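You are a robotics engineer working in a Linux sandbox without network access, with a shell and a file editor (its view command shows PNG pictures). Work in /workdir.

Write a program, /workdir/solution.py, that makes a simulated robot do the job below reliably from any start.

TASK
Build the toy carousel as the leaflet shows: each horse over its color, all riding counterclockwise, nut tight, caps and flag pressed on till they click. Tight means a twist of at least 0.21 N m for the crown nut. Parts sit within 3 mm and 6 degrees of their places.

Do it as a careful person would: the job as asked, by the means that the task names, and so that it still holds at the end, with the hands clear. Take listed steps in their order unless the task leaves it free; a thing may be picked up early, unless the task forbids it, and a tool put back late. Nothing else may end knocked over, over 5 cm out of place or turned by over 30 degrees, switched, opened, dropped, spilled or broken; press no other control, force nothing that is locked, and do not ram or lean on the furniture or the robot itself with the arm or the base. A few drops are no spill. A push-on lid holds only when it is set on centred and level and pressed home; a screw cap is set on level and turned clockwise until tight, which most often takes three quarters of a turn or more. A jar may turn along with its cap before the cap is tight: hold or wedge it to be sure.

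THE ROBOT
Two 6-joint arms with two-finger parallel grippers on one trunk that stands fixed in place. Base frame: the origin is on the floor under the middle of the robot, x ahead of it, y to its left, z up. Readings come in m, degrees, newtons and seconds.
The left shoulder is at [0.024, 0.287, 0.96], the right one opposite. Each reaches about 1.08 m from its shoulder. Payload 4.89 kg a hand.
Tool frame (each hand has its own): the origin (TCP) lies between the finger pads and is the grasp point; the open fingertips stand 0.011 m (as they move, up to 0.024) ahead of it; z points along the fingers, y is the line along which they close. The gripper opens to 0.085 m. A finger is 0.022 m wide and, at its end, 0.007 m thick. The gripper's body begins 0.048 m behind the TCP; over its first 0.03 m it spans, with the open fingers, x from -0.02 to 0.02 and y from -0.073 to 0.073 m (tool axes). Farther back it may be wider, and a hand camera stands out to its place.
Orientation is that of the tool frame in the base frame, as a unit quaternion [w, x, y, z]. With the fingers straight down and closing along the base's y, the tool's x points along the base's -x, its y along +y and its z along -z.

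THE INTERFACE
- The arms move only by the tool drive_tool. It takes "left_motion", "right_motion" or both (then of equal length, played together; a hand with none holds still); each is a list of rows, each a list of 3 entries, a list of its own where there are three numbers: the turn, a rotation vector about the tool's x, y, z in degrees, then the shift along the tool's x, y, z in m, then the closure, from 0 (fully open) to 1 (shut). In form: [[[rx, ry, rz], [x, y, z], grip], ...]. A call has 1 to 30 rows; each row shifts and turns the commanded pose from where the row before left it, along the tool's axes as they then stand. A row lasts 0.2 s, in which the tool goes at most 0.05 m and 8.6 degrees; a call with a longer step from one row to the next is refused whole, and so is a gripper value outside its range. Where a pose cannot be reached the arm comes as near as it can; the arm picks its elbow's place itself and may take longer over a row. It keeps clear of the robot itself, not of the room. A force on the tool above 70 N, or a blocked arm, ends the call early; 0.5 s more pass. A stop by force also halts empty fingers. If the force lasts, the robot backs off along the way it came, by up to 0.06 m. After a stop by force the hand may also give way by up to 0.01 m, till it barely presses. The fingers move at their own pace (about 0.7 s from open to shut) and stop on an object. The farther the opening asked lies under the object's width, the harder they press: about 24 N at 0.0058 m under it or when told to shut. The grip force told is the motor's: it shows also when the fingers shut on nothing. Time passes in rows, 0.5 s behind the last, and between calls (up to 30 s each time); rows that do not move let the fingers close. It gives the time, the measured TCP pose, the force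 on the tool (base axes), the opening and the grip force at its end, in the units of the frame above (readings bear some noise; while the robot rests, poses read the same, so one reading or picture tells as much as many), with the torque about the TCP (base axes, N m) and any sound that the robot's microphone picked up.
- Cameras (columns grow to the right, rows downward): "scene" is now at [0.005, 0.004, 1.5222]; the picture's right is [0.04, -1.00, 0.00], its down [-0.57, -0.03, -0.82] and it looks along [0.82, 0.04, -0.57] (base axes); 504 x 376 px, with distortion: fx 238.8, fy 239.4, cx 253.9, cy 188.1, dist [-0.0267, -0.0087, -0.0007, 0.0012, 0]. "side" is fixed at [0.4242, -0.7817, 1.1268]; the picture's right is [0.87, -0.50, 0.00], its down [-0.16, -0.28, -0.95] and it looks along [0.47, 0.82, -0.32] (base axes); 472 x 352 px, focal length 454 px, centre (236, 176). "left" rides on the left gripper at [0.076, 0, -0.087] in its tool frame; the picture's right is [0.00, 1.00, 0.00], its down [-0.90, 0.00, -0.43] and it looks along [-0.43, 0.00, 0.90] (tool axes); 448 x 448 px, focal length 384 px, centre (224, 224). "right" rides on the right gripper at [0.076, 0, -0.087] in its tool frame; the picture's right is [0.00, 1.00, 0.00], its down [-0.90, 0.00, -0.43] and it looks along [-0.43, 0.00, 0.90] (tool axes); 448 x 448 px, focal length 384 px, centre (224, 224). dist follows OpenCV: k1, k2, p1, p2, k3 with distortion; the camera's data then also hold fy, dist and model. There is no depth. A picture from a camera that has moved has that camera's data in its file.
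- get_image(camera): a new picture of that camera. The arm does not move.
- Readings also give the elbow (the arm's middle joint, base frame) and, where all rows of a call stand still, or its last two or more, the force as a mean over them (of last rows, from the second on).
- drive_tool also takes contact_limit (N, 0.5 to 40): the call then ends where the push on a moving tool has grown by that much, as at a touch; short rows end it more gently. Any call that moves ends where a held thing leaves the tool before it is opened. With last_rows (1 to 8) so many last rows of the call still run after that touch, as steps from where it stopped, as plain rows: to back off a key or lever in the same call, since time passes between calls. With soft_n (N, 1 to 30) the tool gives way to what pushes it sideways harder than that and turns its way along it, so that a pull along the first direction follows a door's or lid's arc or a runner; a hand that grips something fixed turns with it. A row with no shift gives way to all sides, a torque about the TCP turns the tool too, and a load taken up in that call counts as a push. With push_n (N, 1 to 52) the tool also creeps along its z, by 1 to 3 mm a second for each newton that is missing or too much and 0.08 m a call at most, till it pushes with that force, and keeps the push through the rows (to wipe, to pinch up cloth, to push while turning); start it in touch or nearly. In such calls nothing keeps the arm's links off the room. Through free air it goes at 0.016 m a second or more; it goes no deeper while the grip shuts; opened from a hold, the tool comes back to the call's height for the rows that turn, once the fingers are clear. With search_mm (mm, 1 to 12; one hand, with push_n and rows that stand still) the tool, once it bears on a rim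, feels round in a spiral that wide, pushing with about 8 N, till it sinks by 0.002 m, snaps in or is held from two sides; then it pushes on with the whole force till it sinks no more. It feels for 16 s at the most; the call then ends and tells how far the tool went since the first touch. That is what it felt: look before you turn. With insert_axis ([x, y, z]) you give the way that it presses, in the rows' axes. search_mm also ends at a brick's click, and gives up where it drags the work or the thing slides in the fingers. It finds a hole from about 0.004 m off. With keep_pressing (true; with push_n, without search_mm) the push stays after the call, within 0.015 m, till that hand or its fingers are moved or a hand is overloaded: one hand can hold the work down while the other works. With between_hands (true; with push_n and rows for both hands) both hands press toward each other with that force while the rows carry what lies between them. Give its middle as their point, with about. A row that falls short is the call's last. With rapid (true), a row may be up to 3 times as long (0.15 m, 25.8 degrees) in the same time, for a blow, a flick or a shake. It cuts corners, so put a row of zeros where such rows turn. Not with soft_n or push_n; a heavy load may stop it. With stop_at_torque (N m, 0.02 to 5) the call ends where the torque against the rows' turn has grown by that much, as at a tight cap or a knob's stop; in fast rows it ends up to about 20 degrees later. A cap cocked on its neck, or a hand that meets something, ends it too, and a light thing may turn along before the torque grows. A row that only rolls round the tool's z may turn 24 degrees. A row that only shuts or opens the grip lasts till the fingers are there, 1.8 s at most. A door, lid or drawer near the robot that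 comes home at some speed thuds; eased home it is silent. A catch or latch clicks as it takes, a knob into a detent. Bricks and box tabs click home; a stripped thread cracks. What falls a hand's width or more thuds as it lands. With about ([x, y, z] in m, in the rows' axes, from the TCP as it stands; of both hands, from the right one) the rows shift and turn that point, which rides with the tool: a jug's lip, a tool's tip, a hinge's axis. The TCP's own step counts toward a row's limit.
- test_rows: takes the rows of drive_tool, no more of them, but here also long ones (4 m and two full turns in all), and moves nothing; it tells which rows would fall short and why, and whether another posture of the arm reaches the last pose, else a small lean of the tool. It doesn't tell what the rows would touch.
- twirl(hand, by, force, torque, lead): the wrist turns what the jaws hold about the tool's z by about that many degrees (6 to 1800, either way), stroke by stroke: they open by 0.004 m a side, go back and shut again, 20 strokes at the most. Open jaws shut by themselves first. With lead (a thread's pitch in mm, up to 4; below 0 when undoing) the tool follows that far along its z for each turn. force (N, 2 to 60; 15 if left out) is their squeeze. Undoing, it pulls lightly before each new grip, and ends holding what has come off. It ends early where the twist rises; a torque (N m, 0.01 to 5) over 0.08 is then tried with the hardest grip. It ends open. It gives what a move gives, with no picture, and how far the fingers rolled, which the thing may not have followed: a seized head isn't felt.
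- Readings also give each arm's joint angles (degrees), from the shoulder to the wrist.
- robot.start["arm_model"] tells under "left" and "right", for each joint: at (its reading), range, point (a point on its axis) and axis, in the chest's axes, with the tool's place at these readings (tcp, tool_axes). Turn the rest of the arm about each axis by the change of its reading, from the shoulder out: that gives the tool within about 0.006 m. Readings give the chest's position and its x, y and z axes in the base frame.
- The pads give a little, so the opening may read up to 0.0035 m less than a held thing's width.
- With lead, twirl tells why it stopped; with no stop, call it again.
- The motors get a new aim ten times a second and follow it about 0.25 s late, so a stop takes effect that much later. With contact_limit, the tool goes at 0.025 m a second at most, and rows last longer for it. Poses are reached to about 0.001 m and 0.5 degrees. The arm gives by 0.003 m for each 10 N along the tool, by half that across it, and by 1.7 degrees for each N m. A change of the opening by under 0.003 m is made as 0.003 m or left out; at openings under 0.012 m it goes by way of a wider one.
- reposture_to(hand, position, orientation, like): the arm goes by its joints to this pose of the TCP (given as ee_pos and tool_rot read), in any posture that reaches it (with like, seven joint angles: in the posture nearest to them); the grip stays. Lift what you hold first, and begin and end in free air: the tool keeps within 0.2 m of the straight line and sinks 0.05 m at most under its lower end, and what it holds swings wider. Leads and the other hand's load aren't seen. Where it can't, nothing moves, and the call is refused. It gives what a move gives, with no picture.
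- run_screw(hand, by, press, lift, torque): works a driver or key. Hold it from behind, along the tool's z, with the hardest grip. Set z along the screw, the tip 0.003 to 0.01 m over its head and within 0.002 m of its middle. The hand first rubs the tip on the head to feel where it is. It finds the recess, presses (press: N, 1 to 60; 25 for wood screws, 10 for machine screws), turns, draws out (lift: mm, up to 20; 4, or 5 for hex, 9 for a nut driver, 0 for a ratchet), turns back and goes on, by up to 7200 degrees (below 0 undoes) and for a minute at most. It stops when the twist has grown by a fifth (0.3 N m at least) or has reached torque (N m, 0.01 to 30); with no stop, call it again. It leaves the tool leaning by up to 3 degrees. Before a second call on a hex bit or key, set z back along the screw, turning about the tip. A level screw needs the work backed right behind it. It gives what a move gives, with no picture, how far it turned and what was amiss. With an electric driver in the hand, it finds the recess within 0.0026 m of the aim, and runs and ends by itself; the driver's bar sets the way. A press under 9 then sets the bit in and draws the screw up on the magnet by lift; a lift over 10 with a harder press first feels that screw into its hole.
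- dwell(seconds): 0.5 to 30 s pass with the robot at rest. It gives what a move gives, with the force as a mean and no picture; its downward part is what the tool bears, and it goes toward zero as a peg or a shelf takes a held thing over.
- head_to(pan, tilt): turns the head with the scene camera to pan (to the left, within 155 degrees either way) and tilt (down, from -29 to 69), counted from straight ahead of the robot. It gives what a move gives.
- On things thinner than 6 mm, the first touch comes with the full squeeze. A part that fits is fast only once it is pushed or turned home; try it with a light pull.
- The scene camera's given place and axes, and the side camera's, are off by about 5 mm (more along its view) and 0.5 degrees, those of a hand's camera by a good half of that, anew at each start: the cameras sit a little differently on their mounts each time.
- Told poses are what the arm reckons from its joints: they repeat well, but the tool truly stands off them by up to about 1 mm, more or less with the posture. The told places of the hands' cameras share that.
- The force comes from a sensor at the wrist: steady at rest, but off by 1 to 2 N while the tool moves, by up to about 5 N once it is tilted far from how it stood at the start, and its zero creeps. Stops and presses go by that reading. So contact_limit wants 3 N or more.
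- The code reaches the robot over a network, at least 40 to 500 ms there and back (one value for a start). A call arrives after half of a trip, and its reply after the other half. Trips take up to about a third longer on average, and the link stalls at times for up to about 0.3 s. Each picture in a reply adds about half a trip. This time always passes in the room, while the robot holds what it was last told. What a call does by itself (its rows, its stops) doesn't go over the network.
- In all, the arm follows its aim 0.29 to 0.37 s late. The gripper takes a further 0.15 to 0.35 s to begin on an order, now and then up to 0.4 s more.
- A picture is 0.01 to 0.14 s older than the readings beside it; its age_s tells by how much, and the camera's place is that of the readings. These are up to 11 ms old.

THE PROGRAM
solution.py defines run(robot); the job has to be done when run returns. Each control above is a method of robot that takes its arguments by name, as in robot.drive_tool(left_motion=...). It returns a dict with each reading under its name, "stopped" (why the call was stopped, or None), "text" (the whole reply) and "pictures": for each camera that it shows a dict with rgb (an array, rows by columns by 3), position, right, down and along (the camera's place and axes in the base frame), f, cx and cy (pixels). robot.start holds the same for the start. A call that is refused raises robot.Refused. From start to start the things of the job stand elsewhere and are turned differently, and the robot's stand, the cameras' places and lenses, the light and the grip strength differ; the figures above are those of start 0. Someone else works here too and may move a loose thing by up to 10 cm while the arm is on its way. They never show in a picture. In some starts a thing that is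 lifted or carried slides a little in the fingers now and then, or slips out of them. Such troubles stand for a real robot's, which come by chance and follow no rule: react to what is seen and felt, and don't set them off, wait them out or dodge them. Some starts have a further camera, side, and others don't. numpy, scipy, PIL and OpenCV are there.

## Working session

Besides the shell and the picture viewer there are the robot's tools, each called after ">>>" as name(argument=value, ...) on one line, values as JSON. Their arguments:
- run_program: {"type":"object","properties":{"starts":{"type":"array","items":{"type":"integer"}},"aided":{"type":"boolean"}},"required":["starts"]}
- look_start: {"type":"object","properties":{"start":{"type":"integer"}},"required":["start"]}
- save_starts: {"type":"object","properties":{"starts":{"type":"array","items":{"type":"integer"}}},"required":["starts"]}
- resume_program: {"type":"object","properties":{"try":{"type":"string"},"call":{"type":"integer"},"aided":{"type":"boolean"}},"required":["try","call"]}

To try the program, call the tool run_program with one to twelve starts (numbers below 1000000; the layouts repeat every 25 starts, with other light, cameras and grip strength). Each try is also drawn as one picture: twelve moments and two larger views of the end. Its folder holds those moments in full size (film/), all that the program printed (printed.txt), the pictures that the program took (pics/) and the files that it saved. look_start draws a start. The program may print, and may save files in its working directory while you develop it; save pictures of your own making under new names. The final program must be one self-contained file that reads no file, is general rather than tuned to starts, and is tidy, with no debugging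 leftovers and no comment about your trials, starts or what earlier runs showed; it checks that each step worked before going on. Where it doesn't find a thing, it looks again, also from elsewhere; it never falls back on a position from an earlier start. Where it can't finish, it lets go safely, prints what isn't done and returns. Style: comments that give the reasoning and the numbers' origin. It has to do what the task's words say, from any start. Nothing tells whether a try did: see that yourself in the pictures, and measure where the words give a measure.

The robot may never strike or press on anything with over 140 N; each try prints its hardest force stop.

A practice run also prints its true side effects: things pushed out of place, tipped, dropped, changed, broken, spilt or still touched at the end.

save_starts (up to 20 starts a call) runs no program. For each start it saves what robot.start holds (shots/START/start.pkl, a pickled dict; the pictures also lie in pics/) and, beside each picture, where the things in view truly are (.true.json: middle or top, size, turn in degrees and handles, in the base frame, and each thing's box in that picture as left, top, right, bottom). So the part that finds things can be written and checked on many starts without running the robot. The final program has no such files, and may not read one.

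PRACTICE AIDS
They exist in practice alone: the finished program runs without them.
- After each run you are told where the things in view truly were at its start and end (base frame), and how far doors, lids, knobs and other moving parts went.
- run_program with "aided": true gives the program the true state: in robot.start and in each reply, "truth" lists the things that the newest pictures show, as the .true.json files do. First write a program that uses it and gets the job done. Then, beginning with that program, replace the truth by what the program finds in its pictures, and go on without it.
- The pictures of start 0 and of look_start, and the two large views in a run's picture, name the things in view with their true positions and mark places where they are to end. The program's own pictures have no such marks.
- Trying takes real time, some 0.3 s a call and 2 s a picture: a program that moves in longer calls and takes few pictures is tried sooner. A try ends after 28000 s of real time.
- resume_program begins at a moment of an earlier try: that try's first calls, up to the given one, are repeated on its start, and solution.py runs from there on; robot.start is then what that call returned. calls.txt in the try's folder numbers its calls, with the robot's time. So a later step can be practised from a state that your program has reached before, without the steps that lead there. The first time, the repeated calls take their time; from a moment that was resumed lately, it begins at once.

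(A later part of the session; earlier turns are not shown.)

```bash
cd /workdir; cat src/a_geom.py src/b_shapes.py src/c_arm.py
```

```text
from functools import cached_property
from itertools import product

import cv2
import numpy as np
from scipy.ndimage import gaussian_filter1d
from scipy.spatial.transform import Rotation

MM = 1e-3
UP = np.array([0.0, 0.0, 1.0])


# ---------------------------------------------------------------------------------------
# Poses are 4 x 4 matrices (or stacks of them), lengths metres, angles degrees.
# ---------------------------------------------------------------------------------------

def pose(turn=(0, 0, 0), place=(0, 0, 0)):
    """A pose from a rotation vector (or a stack of them) and a position."""
    turn, place = np.broadcast_arrays(np.asarray(turn, float), np.asarray(place, float))
    T = np.zeros(turn.shape[:-1] + (4, 4))
    R = Rotation.from_rotvec(np.radians(turn).reshape(-1, 3)).as_matrix()
    T[..., :3, :3] = R.reshape(turn.shape + (3,))
    T[..., :3, 3] = place
    T[..., 3, 3] = 1
    return T


def shift(x=0.0, y=0.0, z=0.0):
    return pose(place=(x, y, z))


def spin(angle):
    return pose(np.multiply.outer(angle, UP))


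def pitch(angle):
    return pose(np.multiply.outer(angle, (0, 1, 0)))


def moved(T, by):
    """The pose T, shifted in the base frame."""
    T = T.copy()
    T[..., :3, 3] += by
    return T


def inv(T):
    return np.linalg.inv(T)


def put(T, points):
    """Points (n x 3) of a body, where the pose (or each of the poses) T puts them."""
    return points @ np.swapaxes(T[..., :3, :3], -1, -2) + T[..., None, :3, 3]


def turn_of(T):
    return Rotation.from_matrix(T[..., :3, :3]).as_rotvec(degrees=True)


def norm(v):
    return np.linalg.norm(v, axis=-1)


def unit(v):
    return v / np.maximum(norm(v)[..., None], 1e-12)


def wrap(angle):
    return (angle + 180) % 360 - 180


def bearing(v):
    return np.degrees(np.arctan2(v[..., 1], v[..., 0]))


def lean(T):
    """The angle between a body's z axis and the vertical."""
    return np.degrees(np.arccos(np.clip(T[..., 2, 2], -1, 1)))


def stood_up(T):
    """The nearest pose to T whose z axis is vertical."""
    axis = unit(np.cross(T[:3, 2], UP)) if T[2, 2] > -0.9999 else T[:3, 0]
    return pose(axis * lean(T), T[:3, 3]) @ moved(T, -T[:3, 3])


def grid(low, high, step):
    return np.stack(np.meshgrid(*(np.arange(a, b, step) for a, b in zip(low, high))), -1)


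def chain(a, b, radius, count):
    """Balls (x, y, z, radius) in a row from a to b."""
    return np.c_[np.linspace(a, b, count), np.full(count, radius)]


# The tool with its fingers straight down, closing along the base's y.
DOWN = pitch(180)


def tool_at(place, heading=0.0, tilt=0.0):
    """The tool at a place; its fingers swing by tilt from straight down toward heading."""
    return moved(spin(heading) @ pitch(-np.asarray(tilt)) @ DOWN, place)


class Trouble(Exception):
    """A step did not work; the caller looks again and tries anew."""


# ---------------------------------------------------------------------------------------
# The kit. All figures here are millimetres, measured on the parts with the hand cameras.
# A part's frame has its origin under the middle of its bore and z up along the bore.
# ---------------------------------------------------------------------------------------

class Turned:
    """A solid of revolution. Each (r, z, colour) starts a stretch of its outline, which
    runs outward along the bottom, up the side and inward along the top."""

    def __init__(self, outline, at=(0, 0, 0)):
        self.rz = np.array([p[:2] for p in outline], float) * MM
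        self.colours = [p[2] for p in outline[:-1]]
        self.at = np.array(at, float) * MM

    def hits(self, eye, rays):
        """For each ray from eye: how far it goes to each stretch (inf where it misses)."""
        eye = eye - self.at
        (r0, z0), (dr, dz) = self.rz[:-1].T, np.diff(self.rz, axis=0).T
        flat, climb = rays[:, :2], rays[:, 2:]
        a, b, c = (flat ** 2).sum(1)[:, None], (flat @ eye[:2])[:, None], eye[:2] @ eye[:2]
        # On a cone's face, dz * radius equals u + v * distance: a quadratic.
        u, v = r0 * dz + dr * (eye[2] - z0), dr * climb
        root = dz ** 2 * (b * b - a * c) + a * u * u - 2 * b * u * v + c * v * v
        far = np.full(root.shape, np.inf)
        with np.errstate(all='ignore'):
            for sign in (1, -1):
                t = (u * v - dz ** 2 * b + sign * dz * np.sqrt(root)) / (dz ** 2 * a - v * v)
                r, z = np.sqrt(a * t * t + 2 * b * t + c) - r0, eye[2] + t * climb - z0
                along = (r * dr + z * dz) / (dr ** 2 + dz ** 2)
                on = (t > 0) & (along >= 0) & (along <= 1) & (abs(r * dz - z * dr) < 1e-9)
                far = np.where(on & (t < far), t, far)
        return far

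    def edges(self, eye, spacing):
        """Points on the lines that may show as edges from eye, with their directions."""
        eye = eye - self.at
        step = np.diff(self.rz, axis=0)
        out = unit(step[:, ::-1] * (1, -1))
        reach, toward = norm(eye[:2]), np.arctan2(eye[1], eye[0])
        points, directions = [], []
        for i, (r, z) in enumerate(self.rz):
            if r == 0:
                continue
            count = int(np.clip(2 * np.pi * r / spacing, 12, 120))
            a = np.arange(count) * 2 * np.pi / count
            sides = [k for k in (i - 1, i) if 0 <= k < len(step)]
            faces = [out[k, 0] * (reach * np.cos(a - toward) - r) + out[k, 1] * (eye[2] - z) > 0
                     for k in sides]
            plain = len(sides) == 2 and self.colours[i - 1] == self.colours[i]
            a = a[faces[0] ^ faces[1] if plain else faces[0] | faces[-1]]
            points.append(np.c_[r * np.cos(a), r * np.sin(a), z + 0 * a])
            directions.append(np.c_[-np.sin(a), np.cos(a), 0 * a])
        for (r, z), (dr, dz), (nr, nz) in zip(self.rz, step, out):
            cosine = (r * nr - nz * (eye[2] - z)) / (nr * reach) if nr > 0.01 else 2
            if abs(cosine) < 1:
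                count = int(np.hypot(dr, dz) / spacing) + 1
                s = (np.arange(count)[:, None] + 0.5) / count
                for a in (toward + np.arccos(cosine), toward - np.arccos(cosine)):
                    way = np.array([dr * np.cos(a), dr * np.sin(a), dz])
                    points.append((r * np.cos(a), r * np.sin(a), z) + s * way)
                    directions.append(unit(way) + 0 * s)
        return np.vstack(points) + self.at, np.vstack(directions)

    def corners(self):
        a = np.radians(np.arange(0, 360, 22.5))
        return np.vstack([np.c_[r * np.cos(a), r * np.sin(a), z + 0 * a]
                          for r, z in self.rz if r > 0]) + self.at


class Plate:
    """An outline in x and z, drawn out between two values of y."""

    def __init__(self, outline, y, colour):
        self.xz = np.array(outline, float) * MM
        self.y = np.array(y, float) * MM
        self.colours = [colour]

    def hits(self, eye, rays):
        start, step = self.xz - eye[::2], np.roll(self.xz, -1, 0) - self.xz
        x, y, z = rays.T[:, :, None]
        with np.errstate(all='ignore'):
            # Seen along y, a ray crosses the outline at t. Between the two faces it is
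            # inside after an odd number of crossings (counted from its far end).
            across = x * step[:, 1] - z * step[:, 0]
            t = (start[:, 0] * step[:, 1] - start[:, 1] * step[:, 0]) / across
            along = (start[:, 0] * z - start[:, 1] * x) / across
            first, last = np.sort((self.y - eye[1]) / y, axis=1).T[:, :, None]
            first = np.maximum(first, 0)
            crossed = (along >= 0) & (along < 1) & (t > first)
            far = np.where(crossed, t, np.inf).min(1, keepdims=True)
            far = np.where(crossed.sum(1, keepdims=True) % 2, first, far)
        return np.where(far < last, far, np.inf)

    def edges(self, eye, spacing):
        front, back = self.corners().reshape(2, -1, 3)
        starts = np.vstack([front, back, front])
        steps = np.vstack([np.roll(front, -1, 0), np.roll(back, -1, 0), back]) - starts
        counts = (norm(steps) / spacing).astype(int) + 1
        line = np.repeat(np.arange(len(steps)), counts)
        s = np.concatenate([(np.arange(n) + 0.5) / n for n in counts])
        return starts[line] + s[:, None] * steps[line], unit(steps)[line]

    def corners(self):
        return np.vstack([np.insert(self.xz, 1, y, axis=1) for y in self.y])


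def box(x, y, z, colour):
    return Plate([(x[0], z[0]), (x[1], z[0]), (x[1], z[1]), (x[0], z[1])], y, colour)


class Shape:
    """Solids for the cameras, and balls that cover them for keeping clear. The heart is the
    height of the patch of colour that it is found by, if that isn't at its middle."""

    def __init__(self, solids, balls=None, is_round=False, heart=None):
        self.solids, self.is_round = solids, is_round
        self.balls = None if balls is None else np.vstack(balls) * MM
        self.corners = np.vstack([s.corners() for s in solids])
        self.middle = (self.corners.min(0) + self.corners.max(0)) / 2
        self.heart = self.middle if heart is None else heart * MM * UP
        self.radius = norm(self.corners - self.middle).max() * 1.03
        self.height = self.corners[:, 2].max()
        self.colours = [c for s in solids for c in s.colours]


def ring_of_balls(r, z, radius, count):
    a = np.arange(count) * 2 * np.pi / count
    return np.c_[r * np.cos(a), r * np.sin(a), z + 0 * a, radius + 0 * a]


# The discs in their order round the deck, counterclockwise from the deck's -y.
COLOURS = ('pink', 'blue', 'yellow', 'green', 'white')
SEATS = {c: spin(72 * k - 90) @ shift(72 * MM) for k, c in enumerate(COLOURS)}
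RACK_HOLES = [shift(48 * MM * k, 0, 5 * MM) for k in range(-2, 3)]
DECK_TOP = 30 * MM
ROD_OUTLINE = [(3.75, 189, 'gold'), (2.9, 189, 'gold'), (2.9, 204, 'gold'), (2.1, 206, 'gold'),
               (0, 206, None)]

# The leaflet's steps in their order. For each kind of part: the height of its seat, how far
# above the seat it first meets its pin or hole, and how far above it stops when it is only
# set on (caps and flag are then pressed home, the nut is screwed down).
STEPS = {
    'column': (30, 176, 0),
    'pole': (10, 20, 0),
    'horse': (44, 54.5, 0),
    'cap': (109, 9.5, 2),
    'canopy': (124, 71, 0),
    'nut': (179.4, 26.6, 7.5),
    'flag': (196.3, 9.7, 2),
}


def seat_of(kind, disc):
    """A part's place in the deck's frame, over a disc or (None) on the rod. A quarter turn
    from the outward direction makes a horse ride counterclockwise."""
    return shift(z=STEPS[kind][0] * MM) @ (SEATS[disc] @ spin(90) if disc else shift())


DECK = Shape(
    [Turned([(105.6, 0, 'red'), (105.6, 8, 'red'), (103.6, 10, 'red'), (100, 10, 'wood'),
             (100, 28.3, 'wood'), (98.2, 30, 'wood'), (3.75, 30, 'gold'), *ROD_OUTLINE])]
    + [Turned([(18.9, 0, c), (4.05, 0, 'dark'), (0, 0, None)], SEATS[c][:3, 3] / MM + 30.2 * UP)
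       for c in COLOURS],
    [ring_of_balls(90, 16, 16, 24)], is_round=True, heart=28)
ROD_END = Shape([Turned([(3.75, 165, 'gold'), *ROD_OUTLINE])], is_round=True)
RACK = Shape(
    [box((-115, 115), (-22, 22), (0, 23.8), 'wood')]
    + [Turned([(4.85, 0, 'dark'), (0, 0, None)], (48 * k, 0, 23.9)) for k in range(-2, 3)],
    [chain((-104, y, 12), (104, y, 12), 12, 15) for y in (-11, 11)])
COLUMN = Shape(
    [Turned([(0, 0, 'dark'), (4.4, 0, 'cream'), (18.3, 0, 'cream'), (19.1, 0.8, 'cream'),
             (19.1, 7.5, 'red'), (19.1, 16, 'cream'), (19.1, 47.6, 'red'), (19.1, 56, 'cream'),
             (19.1, 87.7, 'red'), (19.1, 96.3, 'cream'), (19.1, 104.2, 'cream'),
             (18.3, 105, 'cream'), (4.4, 105, 'dark'), (0, 105, None)])],
    [chain((0, 0, 19), (0, 0, 86), 19, 6)], is_round=True)
POLE = Shape(
    [Turned([(0, 0, 'gold'), (3.8, 0, 'gold'), (3.8, 41, 'gold'), (7.15, 41, 'gold'),
             (7.15, 53.2, 'gold'), (3.8, 53.2, 'gold'), (3.8, 104.4, 'gold'),
             (2.5, 108.5, 'gold'), (0, 108.5, None)])],
    [chain((0, 0, 4), (0, 0, 105), 4, 18), chain((0, 0, 45), (0, 0, 49), 7.2, 2)],
    is_round=True)
CAP = Shape(
    [Turned([(0, 0, 'dark'), (4, 0, 'red'), (8.6, 0, 'red'), (8.85, 12, 'red'),
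             (8.35, 13.8, 'red'), (6.4, 15.7, 'red'), (3.75, 16.5, 'red'), (0, 16.5, None)])],
    [[(0, 0, 8.3, 8.9)]], is_round=True)
CANOPY = Shape(
    [Turned([(104.4, 0, 'stripes'), (104.4, 13.4, 'stripes'), (60, 25.6, 'stripes'),
             (14.85, 41.4, 'blue'), (14.85, 55.4, 'blue'), (4.4, 55.4, 'dark'), (0, 55.4, None)])],
    [ring_of_balls(97, 8, 8, 40), ring_of_balls(60, 14, 12, 16), [(0, 0, 41, 15)]],
    is_round=True, heart=50)
NUT = Shape(
    [Turned([(0, 0, 'dark'), (4.05, 0, 'gold'), (10, 0, 'gold'), (10, 2.5, 'gold'),
             (13.5, 2.5, 'gold'), (13.5, 12.6, 'gold'), (4.05, 12.6, 'dark'), (0, 12.6, None)])],
    [ring_of_balls(7.5, 6.3, 6.3, 8)], is_round=True)
FLAG = Shape(
    [Turned([(0, 0, 'dark'), (3.1, 0, 'blue'), (9.5, 0, 'blue'), (9.5, 12.7, 'blue'),
             (8.3, 14.8, 'blue'), (5.3, 16.6, 'blue'), (1.05, 16.6, 'gold'),
             (1.05, 43.3, 'gold'), (0, 43.3, None)]),
     Plate([(0.5, 27.3), (25.8, 34.8), (0.5, 41.7)], (-0.4, 0.4), 'gold')],
    [[(0, 0, 8.5, 9.5)], chain((0, 0, 20), (0, 0, 42), 2, 7), chain((4, 0, 31), (24, 0, 35), 2, 5),
     chain((4, 0, 39), (18, 0, 36), 2, 4)], heart=9)


def horse_shape(colour):
    """The horse looks along its x axis."""
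    body = [(-28.6, 0), (-20.2, 0), (-16.9, 12), (-10.9, 20), (11.3, 20), (16.3, 11.8), (18.5, 0),
            (26.8, 0), (24.8, 15.3), (26.7, 32.3), (24.5, 43.3), (26.4, 45.2), (34.8, 42.5),
            (37.1, 46.3), (37.5, 48.8), (25.1, 59.6), (22.2, 65.3), (19.2, 59.3), (13.1, 53.1),
            (8.4, 39.3), (-17.9, 39.3), (-20.7, 38.4), (-26.2, 32.4), (-24.4, 15.7)]
    tail = [(-24.1, 35.6), (-31, 36.1), (-33.7, 34.3), (-36.5, 26.4), (-33.8, 15), (-29.7, 28.5)]
    mane = [(8.6, 41.3), (6.8, 43.4), (10, 54.2), (15.2, 60.8), (19.6, 60.7), (12.8, 53.4)]
    return Shape(
        [Plate(body, (-7.85, 7.85), colour), Plate(tail, (-3.45, 3.45), 'brown'),
         Plate(mane, (-3.45, 3.45), 'brown'), box((-9.9, 8.1), (-8, 8), (26.5, 38.8), 'gold'),
         Turned([(4.7, 0, 'dark'), (0, 0, None)], (0, 0, 39.4))],
        [chain((-28, 0, 30), (20, 0, 32), 8, 7), chain((16, 0, 50), (22, 0, 60), 8, 2),
         [(31, 0, 49, 8)], chain((-23, 0, 8), (-19, 0, 19), 8, 2),
         chain((22, 0, 8), (19, 0, 19), 8, 2)])


class Part:
    """One thing on the table, with what is known of it."""

    def __init__(self, kind, shape, colour, name=None):
        self.kind, self.shape, self.colour, self.name = kind, shape, colour, name or kind
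        self.pose = None        # where it was last seen
        self.lost = True        # it isn't there, or hasn't been seen yet
        self.fallen = False     # it may lie in any way
        self.on = None          # the rack or the deck, if that carries it
        self.disc = None        # the colour that it stands over, or is on its way to
        self.fast = False       # it has clicked, or is tight
        self.clicks = 0         # how many clicks had been heard before it was put on
        self.tries = 0          # how often it was pressed or turned since then,
        self.nudges = 0         # and how often it was set right

    def middle(self):
        return put(self.pose, self.shape.middle[None])[0]

    def posts(self, T=None):
        """Upright cylinders (x, y, top, radius), standing on the table, that cover it."""
        T = self.pose if T is None else T
        if self.shape.is_round and lean(T) < 8:
            rz = self.shape.solids[0].rz
            rz = np.vstack([np.linspace(a, b, 2 + int(min(abs(b - a)) / (2 * MM)))
                            for a, b in zip(rz, rz[1:])])
            rz = np.unique(rz, axis=0)
            rz = rz[(rz[:, None] <= rz).all(2).sum(1) == 1]
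            return np.c_[put(T, rz[:, 1:] * UP), rz[:, 0]]
        balls = self.shape.balls
        return np.c_[put(T, balls[:, :3]) + balls[:, 3:] * UP, balls[:, 3]]


def make_kit():
    """All parts, the big ones first: once found, they aren't mistaken for smaller ones."""
    return ([Part('deck', DECK, 'wood'), Part('canopy', CANOPY, 'blue'), Part('rack', RACK, 'wood'),
             Part('column', COLUMN, 'cream')]
            + [Part('horse', horse_shape(c), c, c + ' horse') for c in COLOURS]
            + [Part('pole', POLE, 'gold') for _ in COLOURS]
            + [Part('flag', FLAG, 'blue'), Part('nut', NUT, 'gold')]
            + [Part('cap', CAP, 'red') for _ in COLOURS])


def trace(start, rays, bodies):
    """The colour that each ray meets first on the bodies, given as (shape, pose), and how far
    it goes till then."""
    colour, distance = np.full(len(rays), '', 'U8'), np.full(len(rays), np.inf)
    for shape, T in bodies:
        eye, local = (start - T[:3, 3]) @ T[:3, :3], rays @ T[:3, :3]
        to_middle = shape.middle - eye
        near = np.flatnonzero(to_middle @ to_middle - (local @ to_middle) ** 2 < shape.radius ** 2)
        if len(near):
            far = np.hstack([solid.hits(eye, local[near]) for solid in shape.solids])
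            nearer = far.min(1) < distance[near]
            near, far = near[nearer], far[nearer]
            distance[near], colour[near] = far.min(1), np.array(shape.colours)[far.argmin(1)]
    return colour, distance


def clearance(centres, radii, posts):
    """The least gap between a set of balls (... x n x 3) and the posts. As the posts reach
    down to the table, what is clear in one pose is also clear anywhere straight above it."""
    gap = np.full(centres.shape[:-1], 0.1)
    for x, y, top, radius in posts:
        above = centres[..., 2] - top
        near = above < radii + 0.03
        aside = np.hypot(centres[..., 0][near] - x, centres[..., 1][near] - y) - radius
        above = above[near]
        away = np.where(above > 0, np.hypot(np.maximum(aside, 0), above), aside)
        gap[near] = np.minimum(gap[near], away)
    return (gap - radii).min(-1)


# ---------------------------------------------------------------------------------------
# The arms.
# ---------------------------------------------------------------------------------------

WIDE_OPEN = 85 * MM
ROW_SHIFT, ROW_TURN = 0.045, 8.0    # a little under what one row of drive_tool may do
CAMERA_PLACE, CAMERA_AXIS = np.array([76, 0, -87]) * MM, np.array([-0.43, 0, 0.903])
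GIVE = np.array([0.15, 0.15, 0.3]) * MM     # for each newton, along the tool's axes


def fingertip(opening):
    """How far the tips stand ahead of the TCP: the pads swing on links 57.2 mm long, and
    the tips go from 11 mm (open) to 24 mm (shut)."""
    return np.sqrt((57.2 * MM) ** 2 - (opening / 2 - 4.7 * MM) ** 2) - 33 * MM + max(
        0.0, opening - 34 * MM) * 0.02 - 0.2 * MM


def hand_balls(opening):
    """Balls that cover fingers, links, body and camera (tool frame; measured in pictures
    that one hand took of the other). The pads are 22 x 37.5 x 7.5 mm."""
    h, t = opening / 2 / MM, fingertip(opening) / MM
    heel, knuckle = (h + 20, t - 49), (52 + min(h, 20) * 0.35, -62 - h * 0.6)
    finger = np.vstack(
        [chain((x, h + 3.75, t - 3.75), (x, h + 3.75, t - 34), 3.75, 5) for x in (-7.5, 0, 7.5)]
        + [chain((0, h + 7, t - 13), (0, h + 7, t - 33), 7, 3)]
        + [chain((x, h + 12, t - 40), (x, *heel), 7.5, 2) for x in (-6, 6)]
        + [chain((x, *heel), (x, *knuckle), 8, 4)[1:] for x in (-6, 6)]
        + [chain((x, h + 8, t - 44), (x, 12.7, -77), 6.5, 5) for x in (-13, 13)]
        + [[(0, 10, -66, 18), (0, 24, -82, 21)]])
    body = [chain((0, 0, -110), (0, 0, -260), 40, 6),
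            [(-38, 0, -102, 23), (81, 0, -100, 21), (55, 0, -114, 16)]]
    return np.vstack([finger, finger * (1, -1, 1, 1), *body]) * MM


def finger_shape(opening):
    """What the fingers hide from their own camera, a little oversize except at the pads."""
    h, t = opening / 2 / MM, fingertip(opening) / MM
    solids = []
    for s in (-1, 1):
        solids.append(box((-11, 11), sorted((s * h, s * (h + 9))), (t - 39, t + 0.5), 'finger'))
        for x, inner, outer, front, back in (
                (9, h + 5, h + 16, t - 5, t - 36), (14, h + 4, h + 30, t - 33, t - 60),
                (21, h + 0.5, h + 16, t - 36, t - 60), (15, h + 4, h / 2 + 48, t - 47, t - 80),
                (21, min(h, 6), 76, -48, -70)):
            solids.append(box((-x, x), sorted((s * inner, s * outer)), (back, front), 'finger'))
    return Shape(solids)


class Arm:
    """One arm: its kinematics, and its motions as lists of tool poses."""

    def __init__(self, robot, name):
        self.robot, self.name, self.reading = robot, name, robot.start
        self.side = 1 if name == 'right' else -1
        model = robot.start['arm_model'][name]
        joint, axis = np.array(model['point']), np.array(model['axis'])
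        self.base = joint[0] + robot.start['chest position']
        self.limits = np.delete(model['range'], 2, axis=0)
        link = np.diff(np.vstack([joint, model['tcp']]), axis=0)
        self.upper, self.fore = norm(np.cross(link[2:4], axis[1]))
        self.offset = abs((joint[5] - joint[0]) @ axis[1])
        self.wrist = abs(link[5] @ axis[5])
        self.hand = norm(np.cross(link[5] + link[6], axis[5]))
        self.aim = self.measured()    # rows count from the commanded pose, so it is kept here
        self.opening = min(self.read('gripper_width'), WIDE_OPEN)
        self.load = None              # the part in the fingers,
        self.grasp = None             # its pose in the tool frame,
        self.taken = None             # that pose as it was when the fingers shut,
        self.width = None             # and the opening that it keeps them at
        self.origin = None            # where that part was taken, and from what
        self.idle_force = np.zeros(3)     # what the wrist read when the hand was last free
        self.clicks = 0
        self.eye = Eye()

    def read(self, what):
        return np.array(self.reading[f'{self.name}_{what}'])

    def measured(self):
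        turn = Rotation.from_quat(np.roll(self.read('tool_rot'), -1))
        return pose(turn.as_rotvec(degrees=True), self.read('ee_pos'))

    def height(self, T):
        """How far the held part is above the pose T."""
        return (self.measured() @ self.grasp)[2, 3] - T[2, 3]

    def joints(self, T):
        """The six joint angles for tool poses, elbow up; the elbow's is nan out of reach."""
        x, z = T[..., :3, 0], T[..., :3, 2]
        wrist = T[..., :3, 3] - self.hand * z - self.base
        with np.errstate(invalid='ignore'):
            swing = (np.arctan2(wrist[..., 1], wrist[..., 0])
                     - self.side * np.arcsin(self.offset / norm(wrist[..., :2])))
            ahead = np.stack([np.cos(swing), np.sin(swing), 0 * swing], -1)
            across = np.cross(UP, ahead)
            link = unit(np.cross(z, across))
            end = wrist - self.wrist * link
            u, v = (end * ahead).sum(-1), end[..., 2]
            elbow = np.arccos((u * u + v * v - self.upper ** 2 - self.fore ** 2)
                              / (2 * self.upper * self.fore))
        shoulder = np.arctan2(u, v) - np.arctan2(self.fore * np.sin(elbow),
                                                 self.upper + self.fore * np.cos(elbow))
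        nod = shoulder + elbow + np.arctan2(link[..., 2], (link * ahead).sum(-1))
        sway = np.pi / 2 - self.side * np.arcsin(np.clip((z * across).sum(-1), -1, 1))
        roll = np.arctan2((np.cross(x, link) * z).sum(-1), -(link * x).sum(-1))
        return np.degrees(np.stack(
            [self.side * swing, shoulder, elbow, nod, sway, self.side * roll], -1))

    def posture(self, joints):
        """The tool poses for joint angles, and the middles of balls along the outer arm."""
        swing, shoulder, elbow, nod, sway, roll = np.moveaxis(np.radians(joints), -1, 0)[..., None]
        ahead = np.cos(swing) * (1, 0, 0) + np.sin(swing) * (0, self.side, 0)
        across = np.cross(UP, ahead)
        fore = np.sin(shoulder + elbow) * ahead + np.cos(shoulder + elbow) * UP
        end = self.base + self.upper * (np.sin(shoulder) * ahead + np.cos(shoulder) * UP)
        end = end + self.fore * fore
        link = np.cos(nod - shoulder - elbow) * ahead + np.sin(nod - shoulder - elbow) * UP
        z = np.sin(sway) * np.cross(across, link) + self.side * np.cos(sway) * across
        x = -np.cos(roll) * link - self.side * np.sin(roll) * np.cross(z, link)
        knee = end + self.side * self.offset * across
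        wrist = knee + self.wrist * link
        T = pose(place=wrist + self.hand * z)
        T[..., :3, :3] = np.stack([x, np.cross(z, x), z], -1)
        return T, np.stack([end - 0.16 * fore, end - 0.08 * fore, end, (end + knee) / 2, knee,
                            (knee + wrist) / 2, wrist], -2)

    def reaches(self, joints):
        """Within the ranges, the elbow not straight, the wrist away from its singular pose."""
        inside = (joints > self.limits[:, 0] + 4) & (joints < self.limits[:, 1] - 4)
        return inside.all(-1) & (joints[..., 2] > 9) & (abs(joints[..., 4] - 90) < 65)

    def listen(self, reply):
        sounds = ' '.join(line for line in reply['text'].split('\n') if 'heard' in line)
        self.clicks += 'snap' in sounds or 'click' in sounds
        return reply

    def note(self, reading):
        self.reading = self.listen(reading)
        return reading['stopped']

    def holds(self):
        return (self.read('gripper_width') > self.width - 4 * MM
                and 'left the tool' not in (self.reading['stopped'] or ''))

    def play(self, poses=(), rest=2, touch=None):
        """Drive through the poses, then rest: the arm follows about 0.35 s late. With touch
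        (N) it stops at a contact of that force, and tells whether it did."""
        closure = float(np.clip(1 - self.opening / WIDE_OPEN, 0, 1))
        poses = [self.aim, *poses]
        poses = np.array(poses + [poses[-1]] * rest)
        steps = inv(poses[:-1]) @ poses[1:]
        rows = [[turn.tolist(), step[:3, 3].tolist(), closure]
                for turn, step in zip(turn_of(steps), steps)]
        for chunk in np.array_split(np.arange(len(rows)), -(-len(rows) // 30)):
            stop = self.note(self.robot.drive_tool(
                **{self.name + '_motion': [rows[i] for i in chunk]},
                **({'contact_limit': touch} if touch else {})))
            self.aim = poses[chunk[-1] + 1]
            if self.load and not self.holds():
                stop = f'the {self.load.name} slipped out of the fingers'
            elif stop and 'as much as was asked' in stop:
                # The commanded pose stays on its line, as far along as the tool got.
                ahead = self.read('ee_pos') - poses[:, :3, 3]
                row, way = norm(ahead).argmin(), unit(ahead[0] - ahead[-1])
                self.aim = moved(poses[row], way * (ahead[row] @ way))
                return True
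            if stop or 'out of reach' in self.reading['text']:
                self.aim = self.measured()
                raise Trouble(stop or 'a pose was out of reach')
        return False

    def feel_for_hole(self):
        """The robot's own spiral search, straight down; the grip stays shut."""
        self.note(self.robot.drive_tool(
            **{self.name + '_motion': [[[0, 0, 0], [0, 0, 0], 1]] * 3},
            push_n=10, search_mm=5, insert_axis=(-self.aim[2, :3]).tolist()))
        self.aim = self.measured()
        if not self.holds():
            raise Trouble(f'the {self.load.name} slipped out of the fingers')

    def nudge(self, by, step=ROW_SHIFT, touch=None):
        return self.play(self.line(moved(self.aim, by), step), touch=touch)

    def line(self, goal, step=ROW_SHIFT, start=None):
        """Poses on the straight way to goal."""
        start = self.aim if start is None else start
        turn, way = turn_of(inv(start) @ goal), goal[:3, 3] - start[:3, 3]
        count = int(max(norm(way) / step, norm(turn) / ROW_TURN)) + 1
        s = np.arange(1, count + 1)[:, None] / count
        return list(moved(start @ pose(s * turn), s * way))

    def sweep(self, first, last):
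        """Joint angles on the straight way between two postures, a row apart. Going by the
        joints keeps the way within reach and never winds the wrist past its stops."""
        T = self.posture(np.linspace(first, last, 21))[0]
        steps = inv(T[:-1]) @ T[1:]
        pace = max(norm(steps[:, :3, 3]).max() / ROW_SHIFT, norm(turn_of(steps)).max() / ROW_TURN)
        return np.linspace(first, last, int(20 * pace) + 2)[1:]

    def through(self, postures, start):
        """Poses that lead from start through the postures."""
        poses = [start]
        for joints in postures:
            poses += self.line(self.posture(joints)[0], start=poses[-1])
        return poses[1:]

    def set_opening(self, opening):
        """A row that only moves the fingers lasts till they are there."""
        self.opening = opening
        self.play(rest=1)
```

```bash
cd /workdir; cat src/e_plan.py
```

```text
# ---------------------------------------------------------------------------------------
# Planning: which hand takes a part how, and by which way it goes.
# ---------------------------------------------------------------------------------------

# Where the pads may meet each kind of part (mm): the point, the part's width there, the
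# turn of the closing line about the bore, and how far the tips may go past the point.
# The first hold is the best: a pole along the pads' whole length doesn't turn in them. The
# pennant stands aslant between them, so that the camera doesn't see it edge on.
HOLDS = {
    'column': [((0, 0, 94), 38, 0, (10,))],
    'pole': [((0, 0, 77), 7.8, 0, (17,)), ((0, 0, 93), 7.8, 0, (12,))],
    'horse': [((x, 0, 30), 16, 0, (8,)) for x in (0, -21, 21)],
    'cap': [((0, 0, 8), 17.5, 0, (4, 2.5))],
    'canopy': [((0, 0, 52), 29.7, 0, (7, 5, 3))],
    'nut': [((0, 0, 7.5), 27, 0, (5, 3.5, 2))],
    'flag': [((0, 0, 8), 19, 25, (4, 2.5))],
    'deck': [((0, 0, 168), 7.5, 0, (10,))],
}
# Further holds for a part on its side: a pole by its collar, a horse by chest and tail.
LYING_HOLDS = {
    'pole': [((0, 0, 97), 7.8, 0, (9, 5)), ((0, 0, 49), 14.3, 0, (5, 3.5, 2))],
    'horse': [((-5, 0, 15), 63, 90, (8, 5, 3))],
}
ROOM = 14 * MM          # the fingers go down this much wider than the part,
RELEASE = 9 * MM        # and let go by this much
STEEPEST = 56           # degrees from straight down; beyond it the wrist nears the table
HEADINGS = np.arange(0, 360, 10.0)
STRAYS = 0.1            # how far someone else may move a thing
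GOOD = 12               # a plan that costs less has room to spare


class Move:
    """One carry: the arm, the part's pose in its tool frame, the part's width between the
    pads, and its pose afterwards."""

    def __init__(self, cost, part, arm, grasp, width, to):
        self.cost, self.part, self.arm = cost, part, arm
        self.grasp, self.width, self.to = grasp, width, to
        self.is_relay = False


def cheapest(moves):
    return min(filter(None, moves), key=lambda move: move.cost, default=None)


def grasps(kind, upright):
    """Yields, for each hold and each pitch about the closing line, the part's width, the
    line's turn, and tool poses in the part's frame with their costs."""
    holds = HOLDS[kind] + ([] if upright else LYING_HOLDS.get(kind, []))
    for rank, (point, width, turn, depths) in enumerate(holds):
        x, depth = np.array(list(product((0, -3, 3, -6, 6), depths))).T
        cost = abs(x) / 12 + (depths[0] - depth) / 4 + 3 * (rank > 0)
        on_pad = pose(place=-np.c_[x * MM, 0 * x, fingertip(width * MM) - depth * MM])
        for angle in np.arange(-172.5, 181, 7.5):
            yield width * MM, turn, tool_at(np.array(point) * MM, turn, angle) @ on_pad, cost


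def level_spins(part, T, turn):
    """Groups of turns about the bore by which a part at T is held with a level closing
    line; within a group the hand leans alike."""
    if not has_heading(part, T) or part.kind == 'deck':
        return [HEADINGS]
    first = 0 if part.kind == 'horse' or abs(T[2, 2]) > 0.9 else bearing(T[2, :2]) - turn
    return [np.array([first]), np.array([first + 180.0])]


def balls_of(part, T):
    return np.c_[put(T, part.shape.balls[:, :3]), part.shape.balls[:, 3]]


class Planner:
    """Knows where the things are, and finds poses and ways among them."""

    def __init__(self, robot):
        self.arms = [Arm(robot, 'left'), Arm(robot, 'right')]
        self.parts = make_kit()
        self.deck, self.canopy, self.rack = self.parts[:3]
        self.table = 0.74       # a usual table's height, till the cameras have measured it
        self.caution = []       # further posts, where unseen things may stand
        self.cells = grid((0.4, -0.8), (1.1, 0.8), 0.01)
        self.bare = np.zeros(self.cells.shape[:2], bool)    # cells that showed the table's top

    def kind(self, kind):
        return [part for part in self.parts if part.kind == kind]

    def relocate(self, part, T):
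        """A part takes along what it carries."""
        for rider in self.parts:
            if rider.on is part:
                rider.pose = T @ inv(part.pose) @ rider.pose
        part.pose = T

    def set_on(self, part):
        """A part's pose on the carousel: at its seat, or short of it if it is not yet fast."""
        short = 0 if part.fast else STEPS[part.kind][2] * MM
        return self.deck.pose @ seat_of(part.kind, part.disc) @ shift(z=short)

    def pole_at(self, T):
        """The mounted pole that a part at T is on, in a list; it passes between the fingers."""
        return [pole for pole in self.kind('pole')
                if pole.on is self.deck and norm(pole.pose[:2, 3] - T[:2, 3]) < 0.01]

    def posts(self, *without):
        without = [*without, *(arm.load for arm in self.arms)]
        return np.vstack([np.zeros((0, 4)), *self.caution] + [
            p.posts() for p in self.parts
            if p.pose is not None and p not in without and (p.on is None or p.on not in without)])

    def gaps(self, arm, joints, balls, posts):
        """The least gap to things and to the table, for each posture."""
        T, links = arm.posture(joints)
        centres = np.concatenate([put(T, balls[:, :3]), links], -2)
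        radii = np.r_[balls[:, 3], np.full(links.shape[-2], 0.07)]
        return clearance(centres, radii, posts), (centres[..., 2] - radii).min(-1) - self.table

    def rate(self, arm, T, openings, posts, rise=0.0, margin=1.5 * MM):
        """The cost of tool poses: inf where the arm can't stand there or rise from there."""
        joints, above = arm.joints(T), arm.joints(moved(T, rise * UP))
        tilt = 180 - lean(T)
        # The other arm waits beyond 0.45 m on its own side, and a wall may be near.
        wrist = -arm.side * (T[:, 1, 3] - arm.hand * T[:, 1, 2])
        fine = (arm.reaches(joints) & arm.reaches(above) & (tilt < STEEPEST + 1.5 - margin / MM)
                & (abs(joints[:, 5] - above[:, 5]) < 90) & (wrist > -0.28) & (wrist < 0.72))
        cost = np.full(len(T), np.inf)
        if fine.any():
            balls = np.vstack([hand_balls(w) for w in openings])
            gap, floor = self.gaps(arm, joints[fine], balls, posts)
            elbow = np.minimum(joints[fine, 2], above[fine, 2] + 5)
            # A camera on the upper side of a leaning hand sees little past the held part.
            cost[fine] = np.where(
                (gap > margin) & (floor > margin - 0.3 * MM),
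                (tilt[fine] / 35) ** 2 + 2 * np.maximum(T[fine, 2, 0], 0)
                + (np.maximum(32 - elbow, 0) / 14) ** 2 + (np.maximum(9 - gap / MM, 0) / 4) ** 2
                + (joints[fine, 5] / 200) ** 2 + np.maximum(-wrist[fine], 0) * 3, np.inf)
        return cost

    def best_pose(self, T, openings, posts, rise):
        """The arm and the one of the tool poses T that suit best; None if there are none."""
        cost = np.array([self.rate(arm, T, openings, posts, rise) for arm in self.arms])
        arm, index = np.unravel_index(cost.argmin(), cost.shape)
        return (self.arms[arm], T[index]) if np.isfinite(cost.min()) else None

    def carry(self, part, start, to, rise):
        """The best way to take a part from the pose start to the pose to in one grasp.
        rise is how far above its new place it has to come in."""
        around, others = (self.posts(part, *self.pole_at(T)) for T in (start, to))
        if part.kind != 'flag':     # a finger that meets its pennant only rolls it over
            around = np.vstack([around, part.posts(start)])
        floors = np.maximum(put(np.array([start, to]), part.shape.corners)[..., 2].min(1),
                            self.table) + 1.5 * MM
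        best = None
        for width, turn, holds, costs in grasps(part.kind, lean(start) < 20):
            pads, taken = hand_balls(width)[:15], level_spins(part, start, turn)
            # Only a round part may end turned about its bore in another way than it was.
            pairs = (zip(taken, taken) if not part.shape.is_round else
                     [(a, b) for a in taken for b in level_spins(part, to, turn)])
            for one, other in pairs:
                picks, places = start @ spin(one), to @ spin(other)
                ends = np.array([picks[0], places[0]])[:, None] @ holds
                if lean(ends).min() < 180 - STEEPEST or abs(ends[..., 2, 1]).max() > 0.3:
                    continue
                # The pads keep off what the part rests on, so it may be let go up to 4 mm high.
                lack = floors[:, None] - (put(ends, pads[:, :3])[..., 2] - pads[:, 3]).min(-1)
                high = np.maximum(lack[1], 0)
                own = np.where((lack[0] < 0) & (high < 4 * MM), costs + high / (3 * MM), np.inf)
                hold, places = holds[own.argmin()], moved(places, high[own.argmin()] * UP)
                for arm in self.arms if own.min() < (best.cost if best else np.inf) else ():
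                    a = self.rate(arm, picks @ hold, (width + ROOM,), around, 0.05)
                    if a.min() + own.min() >= (best.cost if best else np.inf):
                        continue
                    b = self.rate(arm, places @ hold, (width, width + RELEASE), others, rise)
                    if part.kind == 'cap':
                        # Seen along its horse, a pole's tip is hidden or hard to make out.
                        b += 3 * ((places @ hold)[:, :3, 1] @ to[:3, 1]) ** 8
                    cost = a.min() + 1.5 * b.min() + own.min()
                    if cost < (best.cost if best else np.inf):
                        turned = spin(one[a.argmin()])
                        best = Move(cost, part, arm, inv(turned @ hold), width,
                                    places[b.argmin()] @ inv(turned))
        return best

    def spots(self, part):
        """Some free places on the table for a part, those that both arms reach well first."""
        room = part.shape.radius + 0.02
        cells = self.cells[cv2.distanceTransform(np.uint8(self.bare), cv2.DIST_L2, 5) > room * 100]
        for x, y, _, radius in self.posts(part):
            cells = cells[norm(cells - (x, y)) > radius + room + 0.01]
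        cells, spots = cells[np.argsort(norm((cells - (0.66, 0)) * (1.5, 1)))], []
        while len(cells) and len(spots) < 5:
            spots.append(np.r_[cells[0], self.table])
            cells = cells[norm(cells - cells[0]) > 0.07]
        return spots

    def relay(self, part, to, rise):
        """A carry to a stop on the table, from which the part gets on: there it changes hands,
        or is taken anew. A part that lies is stood up, and turned first if need be."""
        if part.kind == 'pole' or lean(part.pose) > 135:
            return self.stopover(part, pose(LYING), to, rise)
        move = self.stopover(part, pose(UPRIGHT), to, rise)
        if move is None and lean(part.pose) > 20:
            move = self.stopover(part, part.pose, to, rise)
        return move

    def stopover(self, part, rest, to, rise):
        """The best carry to a free spot where the part rests like that, at any heading."""
        best = None
        for spot in self.spots(part):
            for heading in range(0, 360, 30) if has_heading(part, rest) else [0]:
                stop, onward = set_down(part.shape, spin(heading) @ rest, spot), (to, rise)
                if lean(stop) > 20 and part.kind != 'pole':
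                    onward = set_down(part.shape, stood_up(stop), spot), 0.03
                first = self.carry(part, part.pose, stop, 0.03)
                second = first and self.carry(part, stop, *onward)
                if second:
                    first.cost += second.cost + 4
                    first.is_relay, best = True, cheapest([best, first])
            if best and best.cost < GOOD + 10:
                break
        return best

    def direct(self, part, to, rise):
        """A carry straight to the carousel. A hold that turns a part over is shallow, so it
        is used there only for a pole, which can't be stood up elsewhere."""
        if lean(part.pose) < 20 or part.kind == 'pole':
            return self.carry(part, part.pose, to, rise)
        return None

    def viewpoint(self, arm, target, distance, heading=0.0, tilt=0.0):
        """A tool pose whose camera looks at target from about that far; None if there is
        none. The heading counts from the direction in which the arm reaches out."""
        T = tool_at(target, bearing(target - arm.base) + heading, tilt)
        farther = distance + np.array([0, 0.03, 0.06, 0.1, 0.14])[:, None]
        T = T @ pose(place=-CAMERA_PLACE - CAMERA_AXIS * farther)
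        fine = np.isfinite(self.rate(arm, T, (WIDE_OPEN,), self.posts(), margin=15 * MM))
        return T[fine][0] if fine.any() else None

    def climb(self, arm, T, height):
        """Postures that raise the tool: straight up as far as the arm reaches, and from
        there by the shoulder alone, which swings it up and a little back."""
        count = int(np.ceil(height / 0.03))
        joints = arm.joints(moved(np.repeat(T[None], count + 1, 0),
                                  np.linspace(0, height, count + 1)[:, None] * UP))
        for i in range(1, count + 1):
            if not arm.reaches(joints[i]) or abs(joints[i] - joints[i - 1]).max() > 30:
                swing = np.degrees(height / count / (arm.upper + arm.fore))
                joints[i] = joints[i - 1] - swing * np.array([0, 1, 0, 1, 0, 0])
        return joints

    def raised(self, arm, T, height):
        return arm.posture(self.climb(arm, T, height)[-1])[0]

    def route(self, arm, goal, opening):
        """Tool poses up, and from there across and down to goal, no higher than it takes to
        pass everything by 12 mm. What slips out of the fingers then doesn't fall far."""
        balls = [hand_balls(arm.opening), hand_balls(opening)]
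        balls = np.vstack(balls + ([balls_of(arm.load, arm.grasp)] if arm.load else []))
        posts = np.vstack([self.posts()] + [p.posts() + (0, 0, 0, STRAYS) for p in self.parts
                                            if p.lost and p.pose is not None])
        if np.isnan(arm.joints(np.array([arm.aim, goal]))).any():
            raise Trouble('a pose is out of reach')
        heights = (0, 0.02, 0.045, 0.075, 0.11, 0.15, 0.2, 0.26, 0.32)
        ups, downs = ([(h, joints) for h in heights for joints in [self.climb(arm, T, h)]
                       if np.min(self.gaps(arm, joints[-1], balls, posts)) > 12 * MM]
                      for T in (arm.aim, goal))
        for _, up, down in sorted(((a + 1.1 * b, up, down[::-1]) for a, up in ups
                                   for b, down in downs), key=lambda way: way[0]):
            across = arm.sweep(up[-1], down[0])
            way = np.linspace(up[-1], down[0], 3 * len(across) + 1)
            if np.min(self.gaps(arm, way, balls, posts)) > 12 * MM:
                # A row of rest at each corner keeps the lagging arm from cutting it.
                rising = arm.through([*up[1:], *up[1:][-1:]], arm.aim)
                return rising, arm.through([*across, *down[:-1][:1], *down[1:]],
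                                           (rising or [arm.aim])[-1])
        raise Trouble('there is no free way')

    def go(self, arm, goal, opening=None):
        """Move an arm, with the other one out of the way."""
        for other in self.arms:
            if other is not arm:
                self.park(other)
        self.travel(arm, goal, arm.opening if opening is None else opening)

    def park(self, arm):
        """Beside the table's front corner, where the other arm doesn't come."""
        place = np.array([0.48, -0.52 * arm.side, 1.04])
        if norm(arm.aim[:3, 3] - place) > 0.02:
            self.travel(arm, tool_at(place), arm.opening)

    def travel(self, arm, goal, opening):
        rising, onward = self.route(arm, goal, opening)
        if opening != arm.opening:
            # The fingers move only once they are clear of what they have let go.
            if rising:
                arm.play(rising, rest=0)
            arm.set_opening(opening)
            rising = []
        arm.play(rising + onward)
```

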